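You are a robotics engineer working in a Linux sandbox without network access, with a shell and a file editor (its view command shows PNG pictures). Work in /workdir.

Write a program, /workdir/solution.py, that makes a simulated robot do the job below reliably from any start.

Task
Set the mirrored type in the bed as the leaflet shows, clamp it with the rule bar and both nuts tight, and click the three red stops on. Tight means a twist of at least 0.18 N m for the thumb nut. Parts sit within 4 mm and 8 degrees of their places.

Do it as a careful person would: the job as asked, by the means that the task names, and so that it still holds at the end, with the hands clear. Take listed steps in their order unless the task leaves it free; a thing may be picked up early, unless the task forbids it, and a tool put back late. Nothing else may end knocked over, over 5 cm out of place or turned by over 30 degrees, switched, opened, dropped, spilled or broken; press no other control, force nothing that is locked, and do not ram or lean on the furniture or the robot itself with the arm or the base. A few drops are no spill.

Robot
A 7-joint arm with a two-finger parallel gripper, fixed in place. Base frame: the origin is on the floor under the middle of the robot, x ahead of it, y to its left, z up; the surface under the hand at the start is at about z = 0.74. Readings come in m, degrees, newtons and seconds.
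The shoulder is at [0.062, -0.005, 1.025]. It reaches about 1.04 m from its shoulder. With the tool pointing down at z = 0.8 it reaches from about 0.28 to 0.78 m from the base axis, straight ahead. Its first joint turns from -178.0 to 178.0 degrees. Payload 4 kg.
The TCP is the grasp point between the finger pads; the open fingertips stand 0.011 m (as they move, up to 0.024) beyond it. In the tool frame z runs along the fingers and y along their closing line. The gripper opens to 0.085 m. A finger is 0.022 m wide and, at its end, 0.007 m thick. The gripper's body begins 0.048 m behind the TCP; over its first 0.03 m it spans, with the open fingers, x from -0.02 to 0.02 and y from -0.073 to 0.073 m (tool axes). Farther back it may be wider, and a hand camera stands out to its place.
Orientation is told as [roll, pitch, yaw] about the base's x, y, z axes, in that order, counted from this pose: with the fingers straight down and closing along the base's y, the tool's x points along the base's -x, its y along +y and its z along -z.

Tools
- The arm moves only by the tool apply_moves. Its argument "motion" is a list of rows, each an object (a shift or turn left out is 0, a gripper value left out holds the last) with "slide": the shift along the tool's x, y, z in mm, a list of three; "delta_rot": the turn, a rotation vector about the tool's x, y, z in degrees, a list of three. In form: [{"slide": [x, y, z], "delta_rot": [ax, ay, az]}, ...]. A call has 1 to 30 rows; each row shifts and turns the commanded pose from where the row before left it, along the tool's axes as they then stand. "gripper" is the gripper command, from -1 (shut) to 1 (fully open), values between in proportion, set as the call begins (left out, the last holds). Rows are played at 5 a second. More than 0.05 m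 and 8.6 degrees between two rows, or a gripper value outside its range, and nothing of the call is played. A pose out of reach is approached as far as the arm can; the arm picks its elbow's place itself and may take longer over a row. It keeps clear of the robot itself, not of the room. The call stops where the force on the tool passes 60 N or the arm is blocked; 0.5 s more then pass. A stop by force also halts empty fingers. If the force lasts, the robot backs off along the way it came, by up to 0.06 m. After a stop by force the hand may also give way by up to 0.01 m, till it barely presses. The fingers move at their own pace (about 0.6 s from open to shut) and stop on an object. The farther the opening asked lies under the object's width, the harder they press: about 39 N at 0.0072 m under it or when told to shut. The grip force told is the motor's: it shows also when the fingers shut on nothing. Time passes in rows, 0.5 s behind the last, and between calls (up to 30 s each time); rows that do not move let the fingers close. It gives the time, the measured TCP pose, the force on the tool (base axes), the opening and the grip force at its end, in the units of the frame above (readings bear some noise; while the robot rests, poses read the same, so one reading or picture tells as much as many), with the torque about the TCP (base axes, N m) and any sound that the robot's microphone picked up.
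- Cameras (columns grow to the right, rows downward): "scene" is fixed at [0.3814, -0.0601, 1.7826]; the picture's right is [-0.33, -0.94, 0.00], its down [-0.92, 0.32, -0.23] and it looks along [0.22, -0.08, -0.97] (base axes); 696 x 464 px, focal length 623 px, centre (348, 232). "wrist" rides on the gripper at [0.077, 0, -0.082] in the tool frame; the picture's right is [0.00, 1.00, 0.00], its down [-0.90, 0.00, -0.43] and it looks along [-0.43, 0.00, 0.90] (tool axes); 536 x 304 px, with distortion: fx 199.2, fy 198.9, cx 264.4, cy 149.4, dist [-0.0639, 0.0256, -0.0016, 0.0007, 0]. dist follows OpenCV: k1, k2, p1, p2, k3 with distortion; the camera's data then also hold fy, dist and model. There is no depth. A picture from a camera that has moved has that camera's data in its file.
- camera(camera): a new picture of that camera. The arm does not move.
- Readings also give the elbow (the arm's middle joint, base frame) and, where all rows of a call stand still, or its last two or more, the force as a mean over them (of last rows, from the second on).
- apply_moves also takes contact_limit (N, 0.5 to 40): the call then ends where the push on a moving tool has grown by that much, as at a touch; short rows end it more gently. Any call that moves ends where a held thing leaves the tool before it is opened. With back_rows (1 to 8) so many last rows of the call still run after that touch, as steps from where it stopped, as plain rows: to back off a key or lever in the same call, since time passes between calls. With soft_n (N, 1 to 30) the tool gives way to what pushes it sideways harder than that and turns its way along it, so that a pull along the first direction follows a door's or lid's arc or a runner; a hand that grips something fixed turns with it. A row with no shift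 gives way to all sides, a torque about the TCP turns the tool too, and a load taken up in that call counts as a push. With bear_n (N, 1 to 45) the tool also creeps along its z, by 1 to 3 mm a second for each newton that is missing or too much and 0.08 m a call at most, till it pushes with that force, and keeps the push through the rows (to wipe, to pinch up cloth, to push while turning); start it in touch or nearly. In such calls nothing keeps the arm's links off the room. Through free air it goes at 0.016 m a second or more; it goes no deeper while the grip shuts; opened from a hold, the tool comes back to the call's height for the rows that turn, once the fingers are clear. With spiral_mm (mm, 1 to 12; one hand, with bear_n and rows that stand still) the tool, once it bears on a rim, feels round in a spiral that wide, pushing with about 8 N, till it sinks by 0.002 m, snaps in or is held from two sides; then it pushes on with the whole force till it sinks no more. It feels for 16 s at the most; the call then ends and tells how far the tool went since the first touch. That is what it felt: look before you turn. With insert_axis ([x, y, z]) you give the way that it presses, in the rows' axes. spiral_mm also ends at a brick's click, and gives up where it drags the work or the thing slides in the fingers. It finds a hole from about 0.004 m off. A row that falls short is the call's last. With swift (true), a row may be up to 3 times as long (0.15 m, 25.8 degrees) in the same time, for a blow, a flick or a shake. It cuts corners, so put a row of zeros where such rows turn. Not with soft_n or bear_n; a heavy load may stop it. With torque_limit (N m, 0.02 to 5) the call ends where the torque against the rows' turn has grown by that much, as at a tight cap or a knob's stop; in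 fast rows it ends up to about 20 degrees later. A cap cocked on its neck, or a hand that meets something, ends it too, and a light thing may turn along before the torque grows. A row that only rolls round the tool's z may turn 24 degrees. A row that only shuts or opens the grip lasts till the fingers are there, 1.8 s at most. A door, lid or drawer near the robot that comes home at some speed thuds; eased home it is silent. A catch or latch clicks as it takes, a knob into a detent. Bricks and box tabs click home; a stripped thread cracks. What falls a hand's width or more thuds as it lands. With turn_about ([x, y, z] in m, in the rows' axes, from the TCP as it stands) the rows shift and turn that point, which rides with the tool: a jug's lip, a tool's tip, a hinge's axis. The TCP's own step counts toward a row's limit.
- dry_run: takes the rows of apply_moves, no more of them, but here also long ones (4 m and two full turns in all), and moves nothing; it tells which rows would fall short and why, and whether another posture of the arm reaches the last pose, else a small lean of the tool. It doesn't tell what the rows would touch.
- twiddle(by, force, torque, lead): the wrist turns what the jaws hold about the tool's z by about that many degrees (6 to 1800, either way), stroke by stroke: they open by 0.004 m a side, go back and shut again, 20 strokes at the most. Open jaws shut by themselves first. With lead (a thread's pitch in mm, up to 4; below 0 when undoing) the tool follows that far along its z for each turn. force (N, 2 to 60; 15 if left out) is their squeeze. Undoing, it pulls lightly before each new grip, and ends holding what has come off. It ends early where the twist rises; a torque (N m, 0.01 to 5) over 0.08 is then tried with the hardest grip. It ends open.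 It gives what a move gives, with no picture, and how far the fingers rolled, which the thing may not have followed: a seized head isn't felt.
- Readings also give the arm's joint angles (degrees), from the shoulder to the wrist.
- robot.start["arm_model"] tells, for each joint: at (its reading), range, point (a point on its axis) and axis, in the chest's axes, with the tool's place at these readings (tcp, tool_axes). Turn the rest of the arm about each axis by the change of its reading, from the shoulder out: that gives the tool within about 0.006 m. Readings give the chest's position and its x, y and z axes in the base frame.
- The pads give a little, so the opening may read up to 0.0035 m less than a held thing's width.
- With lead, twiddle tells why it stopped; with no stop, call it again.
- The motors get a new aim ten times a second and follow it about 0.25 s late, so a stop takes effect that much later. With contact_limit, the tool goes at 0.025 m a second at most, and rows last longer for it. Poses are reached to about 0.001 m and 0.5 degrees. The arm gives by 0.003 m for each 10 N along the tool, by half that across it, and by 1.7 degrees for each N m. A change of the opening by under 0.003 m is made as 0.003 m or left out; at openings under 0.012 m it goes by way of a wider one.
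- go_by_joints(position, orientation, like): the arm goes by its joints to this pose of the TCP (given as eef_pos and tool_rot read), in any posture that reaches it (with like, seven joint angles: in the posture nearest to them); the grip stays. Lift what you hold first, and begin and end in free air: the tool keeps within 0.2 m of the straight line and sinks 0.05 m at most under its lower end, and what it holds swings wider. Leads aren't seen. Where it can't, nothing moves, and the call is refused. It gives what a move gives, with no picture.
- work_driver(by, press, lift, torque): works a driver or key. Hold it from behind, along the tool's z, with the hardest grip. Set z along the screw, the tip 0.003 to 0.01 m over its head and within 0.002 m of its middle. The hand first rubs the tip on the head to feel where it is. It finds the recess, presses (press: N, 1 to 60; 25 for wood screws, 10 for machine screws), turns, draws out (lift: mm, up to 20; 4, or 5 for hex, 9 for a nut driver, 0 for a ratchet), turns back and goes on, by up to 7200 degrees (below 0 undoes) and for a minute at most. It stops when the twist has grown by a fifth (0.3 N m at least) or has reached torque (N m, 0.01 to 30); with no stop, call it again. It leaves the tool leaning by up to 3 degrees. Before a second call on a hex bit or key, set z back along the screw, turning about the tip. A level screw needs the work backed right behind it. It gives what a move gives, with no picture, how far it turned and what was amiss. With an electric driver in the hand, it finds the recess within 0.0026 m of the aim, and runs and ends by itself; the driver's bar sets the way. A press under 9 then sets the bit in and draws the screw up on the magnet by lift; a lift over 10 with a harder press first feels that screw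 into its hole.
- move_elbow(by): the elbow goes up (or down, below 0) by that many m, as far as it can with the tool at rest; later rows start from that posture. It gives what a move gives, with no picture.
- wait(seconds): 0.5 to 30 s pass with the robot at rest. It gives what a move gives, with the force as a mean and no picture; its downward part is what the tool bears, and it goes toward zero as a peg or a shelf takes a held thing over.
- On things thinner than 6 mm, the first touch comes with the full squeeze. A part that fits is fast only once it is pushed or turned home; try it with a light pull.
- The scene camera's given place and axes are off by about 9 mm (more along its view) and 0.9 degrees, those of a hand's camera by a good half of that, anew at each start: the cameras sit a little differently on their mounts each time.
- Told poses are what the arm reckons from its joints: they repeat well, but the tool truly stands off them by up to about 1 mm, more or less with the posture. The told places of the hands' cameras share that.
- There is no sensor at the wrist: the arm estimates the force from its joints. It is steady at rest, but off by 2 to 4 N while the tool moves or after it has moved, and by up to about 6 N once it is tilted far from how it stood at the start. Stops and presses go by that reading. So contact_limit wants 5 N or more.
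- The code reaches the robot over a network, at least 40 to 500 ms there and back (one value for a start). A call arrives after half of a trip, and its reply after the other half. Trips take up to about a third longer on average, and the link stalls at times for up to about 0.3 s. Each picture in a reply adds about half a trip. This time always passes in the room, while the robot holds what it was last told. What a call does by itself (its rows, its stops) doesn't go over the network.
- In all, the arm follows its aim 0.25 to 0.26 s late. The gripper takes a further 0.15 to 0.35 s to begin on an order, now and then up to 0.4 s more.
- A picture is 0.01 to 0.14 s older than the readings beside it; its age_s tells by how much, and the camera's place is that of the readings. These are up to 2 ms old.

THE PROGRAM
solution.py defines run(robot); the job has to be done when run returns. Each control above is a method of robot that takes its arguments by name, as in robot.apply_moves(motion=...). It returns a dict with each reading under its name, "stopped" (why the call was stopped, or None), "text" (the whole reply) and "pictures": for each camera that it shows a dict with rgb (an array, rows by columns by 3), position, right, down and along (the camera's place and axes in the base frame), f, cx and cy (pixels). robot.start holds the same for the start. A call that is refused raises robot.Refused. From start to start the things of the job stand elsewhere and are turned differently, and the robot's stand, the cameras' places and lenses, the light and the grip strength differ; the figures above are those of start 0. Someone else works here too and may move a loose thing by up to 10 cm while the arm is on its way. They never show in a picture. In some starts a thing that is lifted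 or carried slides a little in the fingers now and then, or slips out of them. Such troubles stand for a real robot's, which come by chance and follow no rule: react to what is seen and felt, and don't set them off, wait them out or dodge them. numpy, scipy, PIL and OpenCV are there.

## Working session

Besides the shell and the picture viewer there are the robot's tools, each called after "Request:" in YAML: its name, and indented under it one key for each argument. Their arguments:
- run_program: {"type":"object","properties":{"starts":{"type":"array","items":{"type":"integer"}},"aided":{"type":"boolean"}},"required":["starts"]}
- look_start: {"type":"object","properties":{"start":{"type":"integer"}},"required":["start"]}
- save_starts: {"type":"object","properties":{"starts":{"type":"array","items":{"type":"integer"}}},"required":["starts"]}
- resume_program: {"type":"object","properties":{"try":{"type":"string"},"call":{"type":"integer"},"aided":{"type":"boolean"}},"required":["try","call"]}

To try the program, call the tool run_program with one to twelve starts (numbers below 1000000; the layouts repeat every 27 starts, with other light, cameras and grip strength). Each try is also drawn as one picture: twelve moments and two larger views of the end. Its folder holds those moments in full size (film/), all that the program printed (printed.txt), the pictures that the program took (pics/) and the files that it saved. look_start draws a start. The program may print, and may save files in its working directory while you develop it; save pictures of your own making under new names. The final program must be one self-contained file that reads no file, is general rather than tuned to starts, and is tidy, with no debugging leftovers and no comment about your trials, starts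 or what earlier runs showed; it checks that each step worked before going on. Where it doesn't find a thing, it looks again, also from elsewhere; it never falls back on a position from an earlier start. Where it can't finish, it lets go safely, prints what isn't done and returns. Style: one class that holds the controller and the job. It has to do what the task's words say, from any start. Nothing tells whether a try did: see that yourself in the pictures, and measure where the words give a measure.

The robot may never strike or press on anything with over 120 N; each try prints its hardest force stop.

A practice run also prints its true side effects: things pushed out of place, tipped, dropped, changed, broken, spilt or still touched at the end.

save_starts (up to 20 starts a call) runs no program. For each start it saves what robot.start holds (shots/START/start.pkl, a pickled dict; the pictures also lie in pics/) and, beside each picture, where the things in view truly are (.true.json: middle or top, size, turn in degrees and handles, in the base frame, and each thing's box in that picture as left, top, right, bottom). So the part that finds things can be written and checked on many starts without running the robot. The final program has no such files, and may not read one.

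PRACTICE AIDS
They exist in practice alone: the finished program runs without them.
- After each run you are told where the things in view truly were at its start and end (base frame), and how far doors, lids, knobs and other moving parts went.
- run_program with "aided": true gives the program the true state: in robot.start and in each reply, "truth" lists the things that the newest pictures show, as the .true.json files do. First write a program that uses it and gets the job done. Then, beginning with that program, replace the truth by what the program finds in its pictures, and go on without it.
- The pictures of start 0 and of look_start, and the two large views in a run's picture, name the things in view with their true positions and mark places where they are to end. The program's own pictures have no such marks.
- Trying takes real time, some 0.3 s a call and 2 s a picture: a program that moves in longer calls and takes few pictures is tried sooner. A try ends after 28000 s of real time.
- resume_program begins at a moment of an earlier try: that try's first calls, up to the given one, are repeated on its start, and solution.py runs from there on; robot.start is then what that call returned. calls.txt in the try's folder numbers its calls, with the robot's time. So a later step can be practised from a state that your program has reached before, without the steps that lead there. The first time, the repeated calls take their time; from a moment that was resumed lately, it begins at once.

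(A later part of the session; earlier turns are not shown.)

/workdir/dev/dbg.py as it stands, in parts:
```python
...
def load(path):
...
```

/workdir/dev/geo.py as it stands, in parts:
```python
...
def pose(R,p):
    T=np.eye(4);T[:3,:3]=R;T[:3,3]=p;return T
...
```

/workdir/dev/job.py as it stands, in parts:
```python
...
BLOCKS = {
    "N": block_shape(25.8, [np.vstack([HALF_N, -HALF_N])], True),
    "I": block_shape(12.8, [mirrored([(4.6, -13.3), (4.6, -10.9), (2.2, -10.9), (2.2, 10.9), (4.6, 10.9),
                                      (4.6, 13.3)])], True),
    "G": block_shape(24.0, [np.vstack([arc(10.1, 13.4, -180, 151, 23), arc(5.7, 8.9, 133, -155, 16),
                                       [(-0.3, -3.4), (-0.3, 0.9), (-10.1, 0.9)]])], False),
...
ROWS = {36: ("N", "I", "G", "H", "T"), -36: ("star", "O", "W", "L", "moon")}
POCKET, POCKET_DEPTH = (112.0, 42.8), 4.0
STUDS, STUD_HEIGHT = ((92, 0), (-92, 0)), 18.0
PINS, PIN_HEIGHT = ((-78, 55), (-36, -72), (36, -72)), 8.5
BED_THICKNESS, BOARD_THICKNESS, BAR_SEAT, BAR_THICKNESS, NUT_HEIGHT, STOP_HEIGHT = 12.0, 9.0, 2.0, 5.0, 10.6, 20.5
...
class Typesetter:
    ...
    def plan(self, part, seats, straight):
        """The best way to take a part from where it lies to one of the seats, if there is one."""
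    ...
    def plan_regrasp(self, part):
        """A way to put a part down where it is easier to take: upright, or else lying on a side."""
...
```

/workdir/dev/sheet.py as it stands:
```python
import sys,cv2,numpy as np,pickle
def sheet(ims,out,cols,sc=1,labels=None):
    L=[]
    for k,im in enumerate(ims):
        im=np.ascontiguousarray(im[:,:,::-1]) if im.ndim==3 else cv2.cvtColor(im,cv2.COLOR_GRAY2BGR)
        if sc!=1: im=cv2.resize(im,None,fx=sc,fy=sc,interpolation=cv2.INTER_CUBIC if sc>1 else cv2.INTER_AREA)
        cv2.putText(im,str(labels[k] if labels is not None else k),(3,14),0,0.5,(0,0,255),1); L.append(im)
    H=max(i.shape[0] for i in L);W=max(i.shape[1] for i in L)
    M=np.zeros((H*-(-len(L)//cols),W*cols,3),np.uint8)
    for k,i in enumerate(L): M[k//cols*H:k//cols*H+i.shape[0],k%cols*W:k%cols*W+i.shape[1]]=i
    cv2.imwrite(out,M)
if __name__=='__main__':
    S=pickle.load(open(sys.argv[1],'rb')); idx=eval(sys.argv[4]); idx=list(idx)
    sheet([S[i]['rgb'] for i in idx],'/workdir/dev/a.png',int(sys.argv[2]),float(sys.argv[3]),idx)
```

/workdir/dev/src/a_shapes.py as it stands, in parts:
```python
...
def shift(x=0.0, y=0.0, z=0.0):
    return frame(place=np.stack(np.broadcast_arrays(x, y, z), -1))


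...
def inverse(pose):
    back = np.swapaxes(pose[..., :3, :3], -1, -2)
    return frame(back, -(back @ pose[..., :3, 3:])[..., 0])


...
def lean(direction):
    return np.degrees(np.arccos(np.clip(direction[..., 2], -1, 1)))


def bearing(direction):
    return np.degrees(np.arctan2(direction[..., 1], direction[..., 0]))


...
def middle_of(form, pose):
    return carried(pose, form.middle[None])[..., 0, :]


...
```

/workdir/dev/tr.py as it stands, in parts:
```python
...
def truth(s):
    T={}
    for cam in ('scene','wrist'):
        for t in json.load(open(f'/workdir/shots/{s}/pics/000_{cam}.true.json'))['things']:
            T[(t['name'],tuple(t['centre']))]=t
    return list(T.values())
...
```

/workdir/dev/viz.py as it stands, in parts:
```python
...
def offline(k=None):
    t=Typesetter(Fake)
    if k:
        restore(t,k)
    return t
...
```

```bash
cd /workdir/dev; cat src/g_job.py; cat build.py dbg.py viz.py harness.py res.py tr.py
```

```text
    # ---------------------------------------------------------------------------------------- job

    def seated(self):
        return [part for part in self.parts if part.seat is not None]

    def move_bed(self, pose):
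        self.bed.pose = pose
        for part in self.seated():
            part.pose = pose @ part.seat

    def find_bed(self):
        """Finds the bed anew, with all that sits in it, after it has been moved."""
        middle = self.bed.pose[:3, 3]
        views = [view for heading in (90, 180, 270) for view in self.look_at(middle, 300, heading)]
        moved = Record(form=BED)
        if not views or not self.locate(moved, turn(Z, np.arange(-60, 61, 2)) @ frame(self.bed.pose[:3, :3]), views, middle, (130, 130)):
            raise RuntimeError("the bed was lost from sight")
        self.move_bed(moved.pose)
        self.move_bed(self.fit(BED, moved.pose, views, (2, 2, 0.5, 0.2, 0.2, 1), screens=self.seated()).pose)

    def line_up(self, seat, height):
        """Brings the held part over its seat and looks at both; gives the tool's pose for that seat."""
        tool = self.bed.pose @ seat @ inverse(self.grip)
        if not self.travel(shift(z=height) @ tool, [tool]) or not self.still_held():
            return None
        view = self.picture()
        if not self.see_held(view, (3, 0.3, 0.7, 0.3, 3, 0.3)):
            return None
        screens = [*self.seated(), Record(form=self.held.form, pose=view.tool @ self.grip)]
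        bed = self.fit(BED, self.bed.pose, [view], (0.7, 0.7, 0.2, 0.03, 0.03, 0.2), screens=screens)
        DBG('bed', step_of(inverse(self.bed.pose) @ bed.pose), round(bed.share, 2), bed.count)
        if bed.share < 0.45:
            return self.find_bed()
        self.move_bed(between(self.bed.pose, bed.pose, 0.4))
        tool = bed.pose @ seat @ inverse(self.grip)
        room = self.clearance(tool[None], hand_boxes(self.held_width), self.things()).min()
        return tool if room > -0.3 and lean(-tool[:3, 2]) < 8 else None

    def feed_in(self, tool, slack):
        """Lowers the held part to its seat, feeling round for the opening if it meets a rim."""
        above = self.lower(tool[2, 3])
        DBG('lowered', round(above, 1), step_of(inverse(tool) @ self.tool), self.force)
        if above > slack and self.still_held():
            self.play([{}] * 3, bear_n=9, spiral_mm=3)
            DBG('spiral', step_of(inverse(tool) @ self.tool), self.reply['stopped'])
            self.move(frame(tool[:3, :3], self.tool[:3, 3]), 1)
            if self.still_held() and slack < self.tool[2, 3] - tool[2, 3] < above - 1.5:
                self.lower(tool[2, 3])
        return self.still_held() and self.tool[2, 3] - tool[2, 3] < slack

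    def insert_block(self, seat):
        """Comes down beside the block's place, goes over to the neighbour, sinks in, and closes up the row."""
        tool = self.line_up(seat, 27)
        if tool is None:
            return False
        ahead = self.bed.pose[:3, 0]
        first = seat[0, 3] + self.held.form.width / 2 > POCKET[0] / 2 - 1
        beside = frame(place=7 * Z - 3 * ahead) @ tool
        self.move(shift(z=20) @ beside)
        self.move(beside, 5, contact_limit=9)
        self.trim(beside, 0.6)
        self.nudge((1 if first else 3) * ahead)
        if not self.feed_in(tool, 1.8):
            return False
        self.nudge(1.2 * Z + (max(ahead @ (tool - self.tool)[:3, 3], 0) + 1.8) * ahead, 1)
        DBG('closed up', step_of(inverse(self.bed.pose @ seat) @ self.tool @ self.grip), self.force)
        self.nudge(-1.2 * ahead)
        self.let_go()
        return True

    def insert_bar(self, seat):
        tool = self.line_up(seat, 28)
        if tool is None:
            return False
        self.move(shift(z=19) @ tool, 5)
        self.trim(shift(z=19) @ tool, 0.5)
        if not self.feed_in(tool, 2):
            return False
        self.see_held(self.picture(), (1, 0.3, 0.7, 0.3, 3, 0.3))
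        if lean((self.tool @ self.grip)[:3, 2]) > 2:
            return False
        self.let_go()
        return True

    def twist(self, angle, torque):
        """Turns the nut between the jaws; gives how far the fingers went and whether the torque was reached."""
        self.note(self.robot.twiddle(by=float(angle), force=15, lead=float(np.copysign(PITCH, angle)), torque=torque))
        DBG('twiddle', angle, torque, step_of(inverse(self.bed.pose) @ self.tool)[:3], self.reply.get('fingers rolled'), self.reply['stopped'], self.reply.get('heard'))
        return abs(self.reply.get("fingers rolled", 0)), "twist" in (self.reply["stopped"] or "")

    def start_nut(self, seat):
        """Slips the nut over the stud's tip and runs it down to just over the bar, which one tight nut would tip."""
        tool = self.line_up(seat, 25)
        if tool is None:
            return False
        self.move(shift(z=14) @ tool, 5)
        self.trim(shift(z=14) @ tool, 0.6)
        if not self.feed_in(shift(z=THREAD - 1) @ tool, 3.5):
            return False
        left = 360 * (THREAD - 0.3) / PITCH
        for _ in range(8):
            turned, stiff = self.twist(min(left, 1080), 0.3)
            left -= turned
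            if left < 30 or stiff and left < 360:
                break
            if stiff:
                left += self.twist(-120, 0.5)[0]
        self.grip = inverse(self.tool) @ self.bed.pose @ seat
        self.let_go()
        return True

    def tighten_nuts(self):
        """Tightens the nuts in turn, lightly first, till neither goes on at the full torque."""
        (ways,), firm = grasps(NUT, True), 0
        way = ways.poses[np.linalg.norm(ways.poses[:, :3, 3] - (0, 0, fingertip(ways.width) + 2.3), axis=1).argmin()]
        for visit in range(12):
            nut, torque = self.nuts[visit % 2], NUT_TORQUE / 2 if visit < 2 else NUT_TORQUE
            tools = nut.pose @ turn(Z, np.arange(0, 360, 30)) @ way
            joints, strains = self.postures(tools)
            tool = tools[(strains + abs(joints[:, 6]) / 100).argmin()]
            self.set_opening(ways.width + 14)
            if not self.travel(shift(z=30) @ tool, [tool]):
                continue
            if not self.sits(nut, nut.seat, [self.picture()]):
                self.find_bed()
                continue
            self.move(shift(z=12) @ tool)
            if self.move(tool, 4, contact_limit=9):
                turned, stiff = self.twist(540, torque)
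                firm = firm + 1 if stiff and turned < 45 and torque == NUT_TORQUE else 0
            self.nudge(30 * Z, 8)
            if firm >= 3:
                return
        raise RuntimeError("the nuts did not come tight")

    def click_stop(self, seat):
        tool = self.line_up(seat, 25)
        if tool is None:
            return False
        self.move(shift(z=12) @ tool, 5)
        self.trim(shift(z=12) @ tool, 0.6)
        if not self.feed_in(tool, 3.5):
            return False
        clicked, pushed = False, 0
        while not clicked and pushed < 20 and self.force[2] < 32:
            self.nudge(-2 * Z)
            clicked, pushed = "heard" in self.reply, pushed + 2
        DBG('click', self.reply.get('heard'), pushed, self.force, step_of(inverse(tool) @ self.tool))
        self.nudge(pushed * Z, 4)
        if clicked:
            self.let_go()
        return clicked

    def sits(self, part, seat, views):
        """Whether the views show a part in its seat."""
        pose = self.bed.pose @ seat
        others = [other for other in self.seated() if other is not part]
        fit = self.fit(part.form, pose, views, (1.5, 1.5, 1, 3, 3, 3), screens=others)
        miss = step_of(inverse(pose) @ fit.pose)
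        DBG('sits', part.name, miss, fit=fit, views=views[:1] if len(views) == 1 else [], seat=pose)
        return fit.share > 0.35 and np.linalg.norm(miss[:3]) < 3 and np.linalg.norm(miss[3:]) < 5

    def install(self, part, seat, insert):
        """Takes a part to its seat, again and again till it is seen to sit there."""
        if part.seat is not None:
            return
        for _ in range(5):
            spun = self.fetch(part, seat)
            for _ in range(3):
                if not self.still_held() or insert(spun):
                    break
                self.nudge(20 * Z, 5)
            if self.still_held():
                self.set_aside()
            elif part.pose is not None:
                if self.sits(part, spun, [self.picture()]) or self.sits(part, spun, self.inspect(part)):
                    part.seat, part.pose = spun, self.bed.pose @ spun
                    DBG('DONE', part.name, self.reply['time_s'], state=state(self))
                    return
                self.lose(part)
        raise RuntimeError(f"the {part.name} would not go into its place")

    def survey(self):
        views = self.overview()
        self.calibrate()
        sweep = self.sweep()
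        self.find_surroundings(views + sweep)
        DBG('sweep', views=sweep, state=state(self))
        self.take_stock(sweep, self.board.pose[:3, 3] + (45, 0, 0), (300, 520))
        DBG('survey', self.reply['time_s'], state=state(self))

    def set_type(self):
        for y, names in ROWS.items():
            edge = POCKET[0] / 2
            for name in names:
                block, = [block for block in self.blocks if block.form is BLOCKS[name]]
                self.install(block, shift(edge - block.form.width / 2, y, -POCKET_DEPTH), self.insert_block)
                edge -= block.form.width + 0.1

    def all_sit(self):
        """Looks the forme over from three sides; a part that is not in its seat counts as loose again."""
        views = [view for heading in (90, 180, 270) for view in self.look_at(self.bed.pose[:3, 3], 190, heading, 15)]
        bed = self.fit(BED, self.bed.pose, views, (2, 2, 0.5, 0.2, 0.2, 1), screens=self.seated())
        self.move_bed(bed.pose)
        if bed.share < 0.45:
            self.find_bed()
        amiss = [part for part in self.seated() if not self.sits(part, part.seat, views)
                 and not self.sits(part, part.seat, self.inspect(part))]
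        for part in amiss:
            self.lose(part)
        return not amiss

    def work(self):
        tight = False
        try:
            if self.bed.pose is None:
                self.survey()
            self.set_type()
            if self.bar.seat is None and not self.all_sit():
                self.set_type()
            self.install(self.bar, shift(z=BAR_SEAT), self.insert_bar)
            for nut, stud in zip(self.nuts, STUDS):
                self.install(nut, shift(*stud, BAR_SEAT + BAR_THICKNESS), self.start_nut)
            self.tighten_nuts()
            tight = True
            for stop, pin in zip(self.stops, PINS):
                self.install(stop, shift(*pin), self.click_stop)
            self.all_sit()
        except RuntimeError as trouble:
            print(f"Stopped: {trouble}.")
            if self.still_held():
                self.set_aside()
        self.move(self.raised(self.tool, 100), 30)
        undone = [f"{part.name} not in place" for part in self.loose()] + ["nuts not tight"] * (not tight)
        print("Not done: " + ", ".join(undone) if undone else "The type is set and clamped, and the stops are on.")


def run(robot):
    Typesetter(robot).work()
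import glob
s=''.join(open(f).read() for f in sorted(glob.glob('/workdir/dev/src/*.py'))).rstrip()+'\n'
open('/workdir/dev/job.py','w').write(s.replace('X, Y, Z = np.eye(3)','from dbg import DBG, state\nX, Y, Z = np.eye(3)',1))
import pickle,numpy as np,time,copy,sys
np.set_printoptions(suppress=True,linewidth=200,precision=2)
SAVE=True; QUIET=True
def pack(v):
    v=copy.copy(v); v.rgb=v.rgb.astype(np.uint8); return v
def unpack(v):
    v=copy.copy(v); v.rgb=v.rgb.astype(np.float32); return v
def names():
    j=sys.modules['job']; N={id(f):n for n,f in j.BLOCKS.items()}; N.update({id(j.BAR):'bar',id(j.NUT):'nut',id(j.STOP):'stop',id(j.BED):'bed'}); return N
def desc(f):
    j=sys.modules['job']
    return '%s %s y%.0f t%.0f p%.1f s%.2f m%.2f n%d%s'%(names()[id(f.form)],j.middle_of(f.form,f.pose).round(1),j.bearing(f.pose[:3,0]),j.lean(f.pose[:3,2]),f.proof,f.share,f.mark_share,f.count,' h%s'%f.hue if hasattr(f,'hue') else '')
def DBG(*a,**k):
    ex=[]
    if 'fit' in k: f=k.pop('fit'); ex.append(desc(f)); k['form']=names()[id(f.form)]; k['pose']=f.pose
    if 'fits' in k: ex.append(' | '.join(desc(f) for f in k.pop('fits')))
    if a:
        if QUIET:
            with open('dbg.txt','a') as f: print(*a,*ex,file=f)
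        else: print(*a,*ex,flush=True)
    if k and SAVE:
        if 'views' in k: k['views']=[pack(v) for v in k['views']]
        with open('log.pkl','ab') as f: pickle.dump((a,k),f)
def load(path):
    out=[]
    with open(path+'/log.pkl','rb') as f:
        while True:
            try: a,k=pickle.load(f)
            except EOFError: break
            if 'views' in k: k['views']=[unpack(v) for v in k['views']]
            out.append((a,k))
    return out
def state(t):
    return dict(mount=t.mount,bed=t.bed.pose,board=t.board.pose,leaflet=t.leaflet.pose,table=t.table,parts=[(p.pose,p.seat,p.way_known) for p in t.parts],held=[i for i,p in enumerate(t.parts) if p is t.held],grip=t.grip)
def restore(t,k):
    t.mount=k['mount']; t.bed.pose=k['bed']; t.board.pose=k['board']; t.leaflet.pose=k['leaflet']; t.table=k['bed'][2,3]-21
    for p,a in zip(t.parts,k.get('parts',[])): p.pose,p.seat,p.way_known=a if len(a)==3 else (a[0],None,False)
    if k.get('held'): t.held=t.parts[k['held'][0]]; t.grip=k['grip']
import sys; sys.path.insert(0,'/workdir/dev')
from job import *
from dbg import *
from sheet import sheet
import pickle
class Fake:
    start=pickle.load(open('/workdir/shots/0/start.pkl','rb'))
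    class Refused(Exception): pass
def offline(k=None):
    t=Typesetter(Fake)
    if k:
        restore(t,k)
    return t
def draw(t,v,items,sc=1,crop=None,half=60):
    im=np.clip(v.rgb,0,255).astype(np.uint8); o=np.zeros(2)
    if crop is not None:
        c=t.in_sight(v,np.array([crop],float))[0][0]; o=np.round(c-half)
        im=cv2.warpAffine(im,np.float32([[1,0,-o[0]],[0,1,-o[1]]]),(2*half,2*half))
    im=cv2.resize(im,None,fx=sc,fy=sc,interpolation=cv2.INTER_CUBIC)
    for form,pose in items:
        cam=v.tool@t.mount
        e=form.edges[showing(form,(inverse(pose)@cam)[:3,3])]
        at,seen=t.in_sight(v,carried(pose,e[:,AT]))
        for p,m in zip((at[seen]-o+.5)*sc-.5,e[seen,MARK]):
            cv2.circle(im,(int(p[0]*16),int(p[1]*16)),8 if sc<3 else 16,(0,255,255) if m else (0,255,0),-1,cv2.LINE_AA,4)
    return im
import dbg; dbg.SAVE=False; dbg.QUIET=False
FORM={**BLOCKS,'bar':BAR,'nut':NUT,'stop':STOP,'bed':BED}
import sys; sys.path.insert(0,'/workdir/dev')
from job import *
from dbg import *
import pickle
class Proxy:
    def __init__(s,robot,start):
        s._r=robot; s.start=dict(pickle.load(open(f'/workdir/shots/{start}/start.pkl','rb'))); s.start.update({k:v for k,v in robot.start.items() if k!='chest position'})
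    def __getattr__(s,n): return getattr(s._r,n)
def resume(robot,start,path):
    t=Typesetter(Proxy(robot,start)); restore(t,pickle.load(open(path,'rb'))); return t
def keep(t,name): pickle.dump(state(t),open('/workdir/dev/'+name,'wb')); print('kept',name,t.reply['time_s'])
def where(t,tag=''):
    P=inverse(t.bed.pose)@t.tool@t.grip
    print(tag,step_of(P),'F',t.bed.pose[:3,:3].T@t.force,'T',t.reply['wrist_torque'],'w%.1f'%t.opening,(t.reply['stopped'] or '')[:60],t.reply['time_s'],flush=True)
def tail(t): print('   >>',' / '.join(l for l in t.reply['text'].split('\n') if l.split(':')[0] not in ('time_s','eef_pos','tool_rot','ft_force','wrist_torque','grip_width','grip_force','joint angles','elbow','chest position','chest axes',"joints allow a turn about the tool's z of")))
def take(t,p,seat):
    for _ in range(3):
        pl=t.plan(p,t.bed.pose@seat@p.form.spins,np.zeros(len(p.form.spins)),True)
        if t.pick(p,pl): return pl
        if p.pose is None:
            v=t.look_at(p.last_seen,260,90)+t.look_at(p.last_seen,260,200)+t.look_at(p.last_seen,260,270); t.take_stock(v,p.last_seen,(130,130))
# usage: res.py run 'DONE name' -> writes solution.py to resume there, prints the call number
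import sys,pickle
from viz import *
run,tag=sys.argv[1],sys.argv[2]
L=load('/workdir/runs/'+run)
a,k=[(a,k) for a,k in L if 'state' in k and ' '.join(map(str,a)).startswith(tag)][-1]
pickle.dump(k['state'],open('/workdir/dev/resume.pkl','wb'))
T=[x for x in a if isinstance(x,float)][-1]
calls=[l.split() for l in open(f'/workdir/runs/{run}/calls.txt')]
print([c for c in calls if abs(float(c[1])-T)<0.06])
open('/workdir/solution.py','w').write(f"import sys; sys.path.insert(0,'/workdir/dev')\nfrom harness import *\ndef run(robot):\n    t=resume(robot,0,'/workdir/dev/resume.pkl'); t.untouched=False; t.work()\n")
import json,glob,numpy as np
def truth(s):
    T={}
    for cam in ('scene','wrist'):
        for t in json.load(open(f'/workdir/shots/{s}/pics/000_{cam}.true.json'))['things']:
            T[(t['name'],tuple(t['centre']))]=t
    return list(T.values())
if __name__=='__main__':
    for s in range(27):
        T=truth(s); print(s,len(T),[(t['centre'][:2],t['yaw']) for t in T if t['name']=='type bed'],[(t['name'],t['centre'][:2],t['yaw']) for t in T if 'board' in t['name'] or 'leaf' in t['name']], [t['centre'][:2] for t in T if 'bar' in t['name']])
```

```bash
cd /workdir/runs; ls; ls 014_start0 | head -20; ls 014_start0/pics | wc -l; awk '{print $3}' 014_start0/calls.txt | sort | uniq -c; head -5 014_start0/calls.txt; tail -3 014_start0/calls.txt; ls -la --time-style=full-iso 014_start0 | head -20; df -h /workdir | tail -1
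```

```text
002_start1
004_start12
005_start12
006_start12
007_start12
008_start0
009_start0
010_start0
011_start0
012_start0
013_start0
014_start0
015_start0
016_start28
016_start33
016_start37
016_start46
calls.txt
dbg.txt
film
film.png
log.pkl
pics
printed.txt
solution.py
158
    497 s
1 0.1 s dry_run
2 4.1 s apply_moves
3 5.5 s move_elbow
4 5.8 s camera
5 6.0 s dry_run
495 1067.7 s apply_moves
496 1069.0 s apply_moves
497 1070.4 s apply_moves
total 36132
drwxr-xr-x  4 agent agent     4096 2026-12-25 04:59:35.199918206 +0000 .
drwxr-xr-x 19 agent agent     4096 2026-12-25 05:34:08.276005645 +0000 ..
-rw-r--r--  1 agent agent    11027 1970-01-01 00:00:00.000000000 +0000 calls.txt
-rw-r--r--  1 agent agent    12803 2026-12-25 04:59:06.344311748 +0000 dbg.txt
drwxr-xr-x  2 agent agent     4096 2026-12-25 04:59:35.167918205 +0000 film
-rw-r--r--  1 agent agent  1627810 1970-01-01 00:00:00.000000000 +0000 film.png
-rw-r--r--  1 agent agent 35315665 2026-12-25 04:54:25.803905156 +0000 log.pkl
drwxr-xr-x  2 agent agent     4096 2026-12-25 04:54:25.791426471 +0000 pics
-rw-r--r--  1 agent agent       93 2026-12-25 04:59:08.244314857 +0000 printed.txt
-rw-r--r--  1 agent agent       64 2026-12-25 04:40:06.300475436 +0000 solution.py
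/dev/vda        252G  1.8G   80G   3% /
```

```bash
cd /workdir/dev; cat > cmp.py <<'EOF'
import sys
from viz import *
from tr import truth
import json
def survey_state(run):
    L=load('/workdir/runs/'+run)
    return [k for a,k in L if a and a[0]=='survey'][-1]['state']
if __name__=='__main__':
  for run in sys.argv[1:]:
    s=int(run.split('start')[1])%27
    t=offline(survey_state(run)); T=truth(s)
    print(run)
    for p in t.parts:
        m=middle_of(p.form,p.pose)
        best=min(T,key=lambda x:np.linalg.norm(np.array(x['centre'])[:2]*1000-m[:2]))
        print('  %-12s'%p.name,m.round(0),'yaw %.0f lean %.0f'%(bearing(p.pose[:3,0]),lean(p.pose[:3,2])),'| truth',best['name'],(np.array(best['centre'])*1000-m).round(1),best.get('yaw'),{k:v for k,v in best.items() if k not in('name','centre','yaw','size','box','handles','top')})
EOF
python cmp.py 016_start37 016_start33 | cut -c1-170
```

```text
016_start37
  N            [655. 232. 761.] yaw 12 lean 1 | truth letter n block [ 0.1 -0.6  0.3] 13.0 {'tilt': 0, 'foot_top_z': [0.749, 0.772]}
  I            [603. 316. 751.] yaw 76 lean 0 | truth letter i block [ 0.1 -0.9  0.8] -104.0 {'tilt': 0, 'foot_top_z': [0.74, 0.763]}
  G            [ 586. -322.  761.] yaw -36 lean 0 | truth letter g block [-0.8 -0.8  0.4] -35.0 {'tilt': 0, 'foot_top_z': [0.749, 0.772]}
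  H            [479. 186. 753.] yaw -168 lean 91 | truth letter h block [-0.9 -1.2 -0.9] 167.0 {'tilt': 90, 'foot_top_z': [0.74, 0.765]}
  T            [515.  98. 760.] yaw 141 lean 0 | truth letter t block [-0.4 -1.1  0.6] 141.0 {'tilt': 0, 'foot_top_z': [0.749, 0.772]}
  star         [759. 152. 761.] yaw -156 lean 1 | truth star block [ 0.1 -0.3  0.2] -156.0 {'tilt': 0, 'foot_top_z': [0.749, 0.772]}
  O            [663. 313. 751.] yaw 81 lean 0 | truth letter o block [ 0.  -0.6  0.7] -99.0 {'tilt': 0, 'foot_top_z': [0.74, 0.763]}
  W            [784. 233. 759.] yaw -93 lean 22 | truth letter w block [ 1.3 -0.3 -0.2] -93.0 {'tilt': 22, 'foot_top_z': [0.74, 0.778]}
  L            [699. 252. 761.] yaw 7 lean 1 | truth letter l block [ 0.  -0.5  0.4] 8.0 {'tilt': 0, 'foot_top_z': [0.749, 0.772]}
  moon         [538. 325. 748.] yaw -29 lean 90 | truth moon block [-1.  -0.6 -0.5] -41.0 {'tilt': 90, 'foot_top_z': [0.74, 0.754]}
  rule bar     [775.   5. 765.] yaw 69 lean 22 | truth brass rule bar [-0.2  0.3 -1. ] -111.0 {'tilt': 22, 'foot_top_z': [0.739, 0.789]}
  first nut    [ 677. -320.  756.] yaw 1 lean 1 | truth thumb nut [-0.4 -0.4 -1.9] 58.0 {'tilt': 0, 'foot_top_z': [0.749, 0.76]}
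  second nut   [ 635. -168.  755.] yaw 4 lean 1 | truth thumb nut [-0.8 -0.6 -1.3] -92.0 {'tilt': 0, 'foot_top_z': [0.749, 0.76]}
  first stop   [ 624. -211.  757.] yaw 178 lean 89 | truth lay stop [-0.1 -0.1 -0.7] -51.0 {'tilt': 90, 'foot_top_z': [0.748, 0.764]}
  second stop  [ 716. -246.  757.] yaw -101 lean 90 | truth thumb nut [-39.2 -74.2  -3.3] 58.0 {'tilt': 0, 'foot_top_z': [0.749, 0.76]}
  third stop   [ 498. -202.  747.] yaw -142 lean 92 | truth lay stop [-0.9 -0.5 -0.4] -162.0 {'tilt': 89, 'foot_top_z': [0.737, 0.757]}
016_start33
  N            [698. 374. 749.] yaw 97 lean 0 | truth letter n block [1.  0.1 2.5] 97.0 {'tilt': 0, 'foot_top_z': [0.74, 0.763]}
  I            [463. 280. 759.] yaw 2 lean 0 | truth letter i block [ 0.5 -0.4  2.1] 2.0 {'tilt': 0, 'foot_top_z': [0.749, 0.772]}
  G            [ 477. -196.  759.] yaw -90 lean 0 | truth letter g block [-0.2 -1.1  2.4] -90.0 {'tilt': 0, 'foot_top_z': [0.749, 0.772]}
  H            [646. 254. 759.] yaw 1 lean 0 | truth letter h block [ 0.8 -0.5  2.3] 1.0 {'tilt': 0, 'foot_top_z': [0.749, 0.772]}
  T            [571. 284. 759.] yaw 142 lean 0 | truth letter t block [ 0.8 -0.6  2.4] 142.0 {'tilt': 0, 'foot_top_z': [0.749, 0.772]}
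  star         [724. 235. 759.] yaw -117 lean 0 | truth star block [ 0.7 -0.6  2.4] -117.0 {'tilt': 0, 'foot_top_z': [0.749, 0.772]}
  O            [524. 370. 750.] yaw 176 lean 0 | truth letter o block [0.3 0.1 2.4] 176.0 {'tilt': 0, 'foot_top_z': [0.74, 0.763]}
  W            [587. 217. 759.] yaw 41 lean 0 | truth letter w block [ 0.7 -0.6  2.4] 40.0 {'tilt': 0, 'foot_top_z': [0.749, 0.772]}
  L            [591. 367. 748.] yaw 175 lean 90 | truth letter l block [0.5 1.  0.6] 55.0 {'tilt': 90, 'foot_top_z': [0.74, 0.759]}
  moon         [523. 222. 759.] yaw 119 lean 0 | truth moon block [ 0.6 -0.5  2.3] 119.0 {'tilt': 0, 'foot_top_z': [0.749, 0.772]}
  rule bar     [767.  53. 748.] yaw 80 lean 0 | truth brass rule bar [ 1.3 -0.9  1.1] -100.0 {'tilt': 0, 'foot_top_z': [0.74, 0.757]}
  first nut    [ 597. -219.  753.] yaw 1 lean 1 | truth thumb nut [ 0.  -1.1  0.6] -128.0 {'tilt': 0, 'foot_top_z': [0.749, 0.76]}
  second nut   [ 606. -301.  749.] yaw -6 lean 30 | truth thumb nut [-0.4 -0.7  1.5] -46.0 {'tilt': 31, 'foot_top_z': [0.737, 0.765]}
  first stop   [ 460. -149.  755.] yaw -92 lean 89 | truth lay stop [-0.4 -1.   0.7] 108.0 {'tilt': 90, 'foot_top_z': [0.749, 0.763]}
  second stop  [ 659. -167.  755.] yaw -39 lean 91 | truth lay stop [ 0.1 -1.3  1. ] -172.0 {'tilt': 90, 'foot_top_z': [0.749, 0.763]}
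  third stop   [ 566. -166.  755.] yaw 125 lean 89 | truth thumb nut [ 30.9 -54.   -1.1] -128.0 {'tilt': 0, 'foot_top_z': [0.749, 0.76]}
```

```bash
cd /workdir/dev; cat > simplan.py <<'EOF'
import sys,time
from viz import *
from cmp import survey_state
def seats(t):
    out=[]
    for y,names in ROWS.items():
        edge=POCKET[0]/2
        for name in names:
            b,=[b for b in t.blocks if b.form is BLOCKS[name]]
            out.append((b,shift(edge-b.form.width/2,y,-POCKET_DEPTH))); edge-=b.form.width+.1
    out.append((t.bar,shift(z=BAR_SEAT)))
    out+=[(n,shift(*s,BAR_SEAT+BAR_THICKNESS)) for n,s in zip(t.nuts,STUDS)]
    out+=[(n,shift(*s)) for n,s in zip(t.stops,PINS)]
    return out
def sim(run,verbose=False):
    t=offline(survey_state(run)); t.opening=60
    print(run)
    for p,seat in seats(t):
        if p.pose is None: print('  ',p.name,'MISSING'); continue
        t0=time.time(); log=[]; m=middle_of(p.form,p.pose); l=lean(p.pose[:3,2])
        for it in range(4):
            pl=t.plan(p,t.bed.pose@seat@p.form.spins,True)
            if pl: log.append('direct c%.1f lean%.0f o%.0f'%(pl.cost,lean(-pl.tool[:3,2]),pl.opening-pl.width)); break
            pl=t.plan_regrasp(p)
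            if not pl: log.append('NO PLAN'); break
            log.append('regrasp c%.1f w%.0f lean%.0f->%.0f seatlean%.0f'%(pl.cost,pl.width,lean(-pl.tool[:3,2]),lean(-(pl.seat@inverse(pl.grip))[:3,2]),lean(pl.seat[:3,2]))); p.pose=pl.seat
        if verbose or len(log)>1 or 'NO' in log[0] or pl.cost>4: print('   %-11s r%.0f t%.0f'%(p.name,np.hypot(*m[:2]),l),' | '.join(log),'%.1fs'%(time.time()-t0))
        p.seat=seat; p.pose=t.bed.pose@seat
if __name__=='__main__':
    for run in sys.argv[1:]: sim(run)
EOF
python simplan.py 014_start0 016_start28 016_start33 016_start37 016_start46
```

```text
014_start0
   G           r798 t90 regrasp c4.4 w42 lean17->15 seatlean90 | regrasp c3.5 w32 lean30->60 seatlean0 | direct c1.5 lean0 o14 1.1s
   star        r801 t0 regrasp c0.9 w32 lean15->15 seatlean0 | direct c0.9 lean0 o14 0.8s
   L           r760 t20 regrasp c2.1 w19 lean10->30 seatlean0 | direct c1.6 lean0 o14 0.6s
   first stop  r563 t88 regrasp c3.5 w14 lean58->30 seatlean0 | direct c1.5 lean0 o14 2.0s
   second stop r616 t89 regrasp c3.6 w14 lean29->60 seatlean0 | direct c1.5 lean0 o14 1.8s
   third stop  r699 t90 regrasp c3.8 w14 lean30->60 seatlean0 | direct c1.5 lean0 o14 1.8s
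016_start28
   T           r754 t14 regrasp c1.9 w22 lean3->15 seatlean0 | direct c1.4 lean0 o14 0.7s
   star        r802 t24 regrasp c2.4 w16 lean21->45 seatlean0 | direct c0.9 lean0 o14 0.5s
   W           r799 t0 regrasp c2.1 w32 lean15->15 seatlean0 | direct c1.6 lean0 o14 0.7s
   rule bar    r748 t36 NO PLAN 0.0s
   first stop  r513 t91 regrasp c3.7 w14 lean31->60 seatlean0 | direct c1.4 lean0 o14 1.9s
   second stop r552 t90 regrasp c3.8 w14 lean30->60 seatlean0 | direct c1.5 lean0 o14 2.8s
   third stop  r507 t91 regrasp c4.2 w14 lean31->60 seatlean0 | direct c1.5 lean0 o14 2.0s
016_start33
   N           r792 t0 regrasp c2.1 w32 lean15->15 seatlean0 | direct c1.4 lean0 o14 0.8s
   L           r695 t90 regrasp c2.1 w32 lean15->15 seatlean90 | regrasp c3.0 w32 lean30->60 seatlean0 | direct c1.6 lean0 o14 1.4s
   second nut  r677 t30 regrasp c2.1 w25 lean16->15 seatlean0 | direct c1.5 lean0 o14 2.1s
   first stop  r484 t89 regrasp c3.4 w14 lean46->45 seatlean0 | direct c1.5 lean0 o14 3.1s
   second stop r680 t91 regrasp c3.9 w14 lean31->60 seatlean0 | direct c1.5 lean0 o14 1.8s
   third stop  r590 t89 regrasp c4.1 w14 lean29->60 seatlean0 | direct c1.6 lean0 o14 2.2s
016_start37
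   H           r514 t91 regrasp c3.0 w32 lean61->30 seatlean0 | direct c1.5 lean0 o14 0.7s
   W           r818 t22 regrasp c2.4 w34 lean23->45 seatlean0 | direct c1.7 lean0 o14 0.5s
   moon        r628 t90 regrasp c3.1 w32 lean45->45 seatlean0 | direct c1.8 lean0 o14 0.3s
   rule bar    r775 t22 NO PLAN 0.0s
   first stop  r659 t89 regrasp c3.6 w14 lean29->60 seatlean0 | direct c1.5 lean0 o14 1.9s
   second stop r757 t90 regrasp c1.0 w14 lean0->0 seatlean90 | regrasp c4.4 w14 lean30->60 seatlean0 | direct c1.4 lean0 o14 5.5s
   third stop  r537 t92 NO PLAN 8.1s
016_start46
   G           r744 t91 regrasp c1.8 w42 lean14->15 seatlean90 | regrasp c3.4 w32 lean30->60 seatlean0 | direct c1.5 lean0 o14 1.1s
   star        r787 t90 regrasp c2.1 w32 lean15->15 seatlean90 | regrasp c3.6 w32 lean30->60 seatlean0 | direct c0.9 lean0 o14 1.1s
   first stop  r542 t89 regrasp c3.9 w14 lean29->60 seatlean0 | direct c1.4 lean0 o14 1.8s
   second stop r588 t92 regrasp c3.9 w14 lean32->60 seatlean0 | direct c1.5 lean0 o14 1.4s
   third stop  r683 t90 regrasp c6.4 w14 lean30->60 seatlean0 | direct c1.5 lean0 o14 1.4s
```

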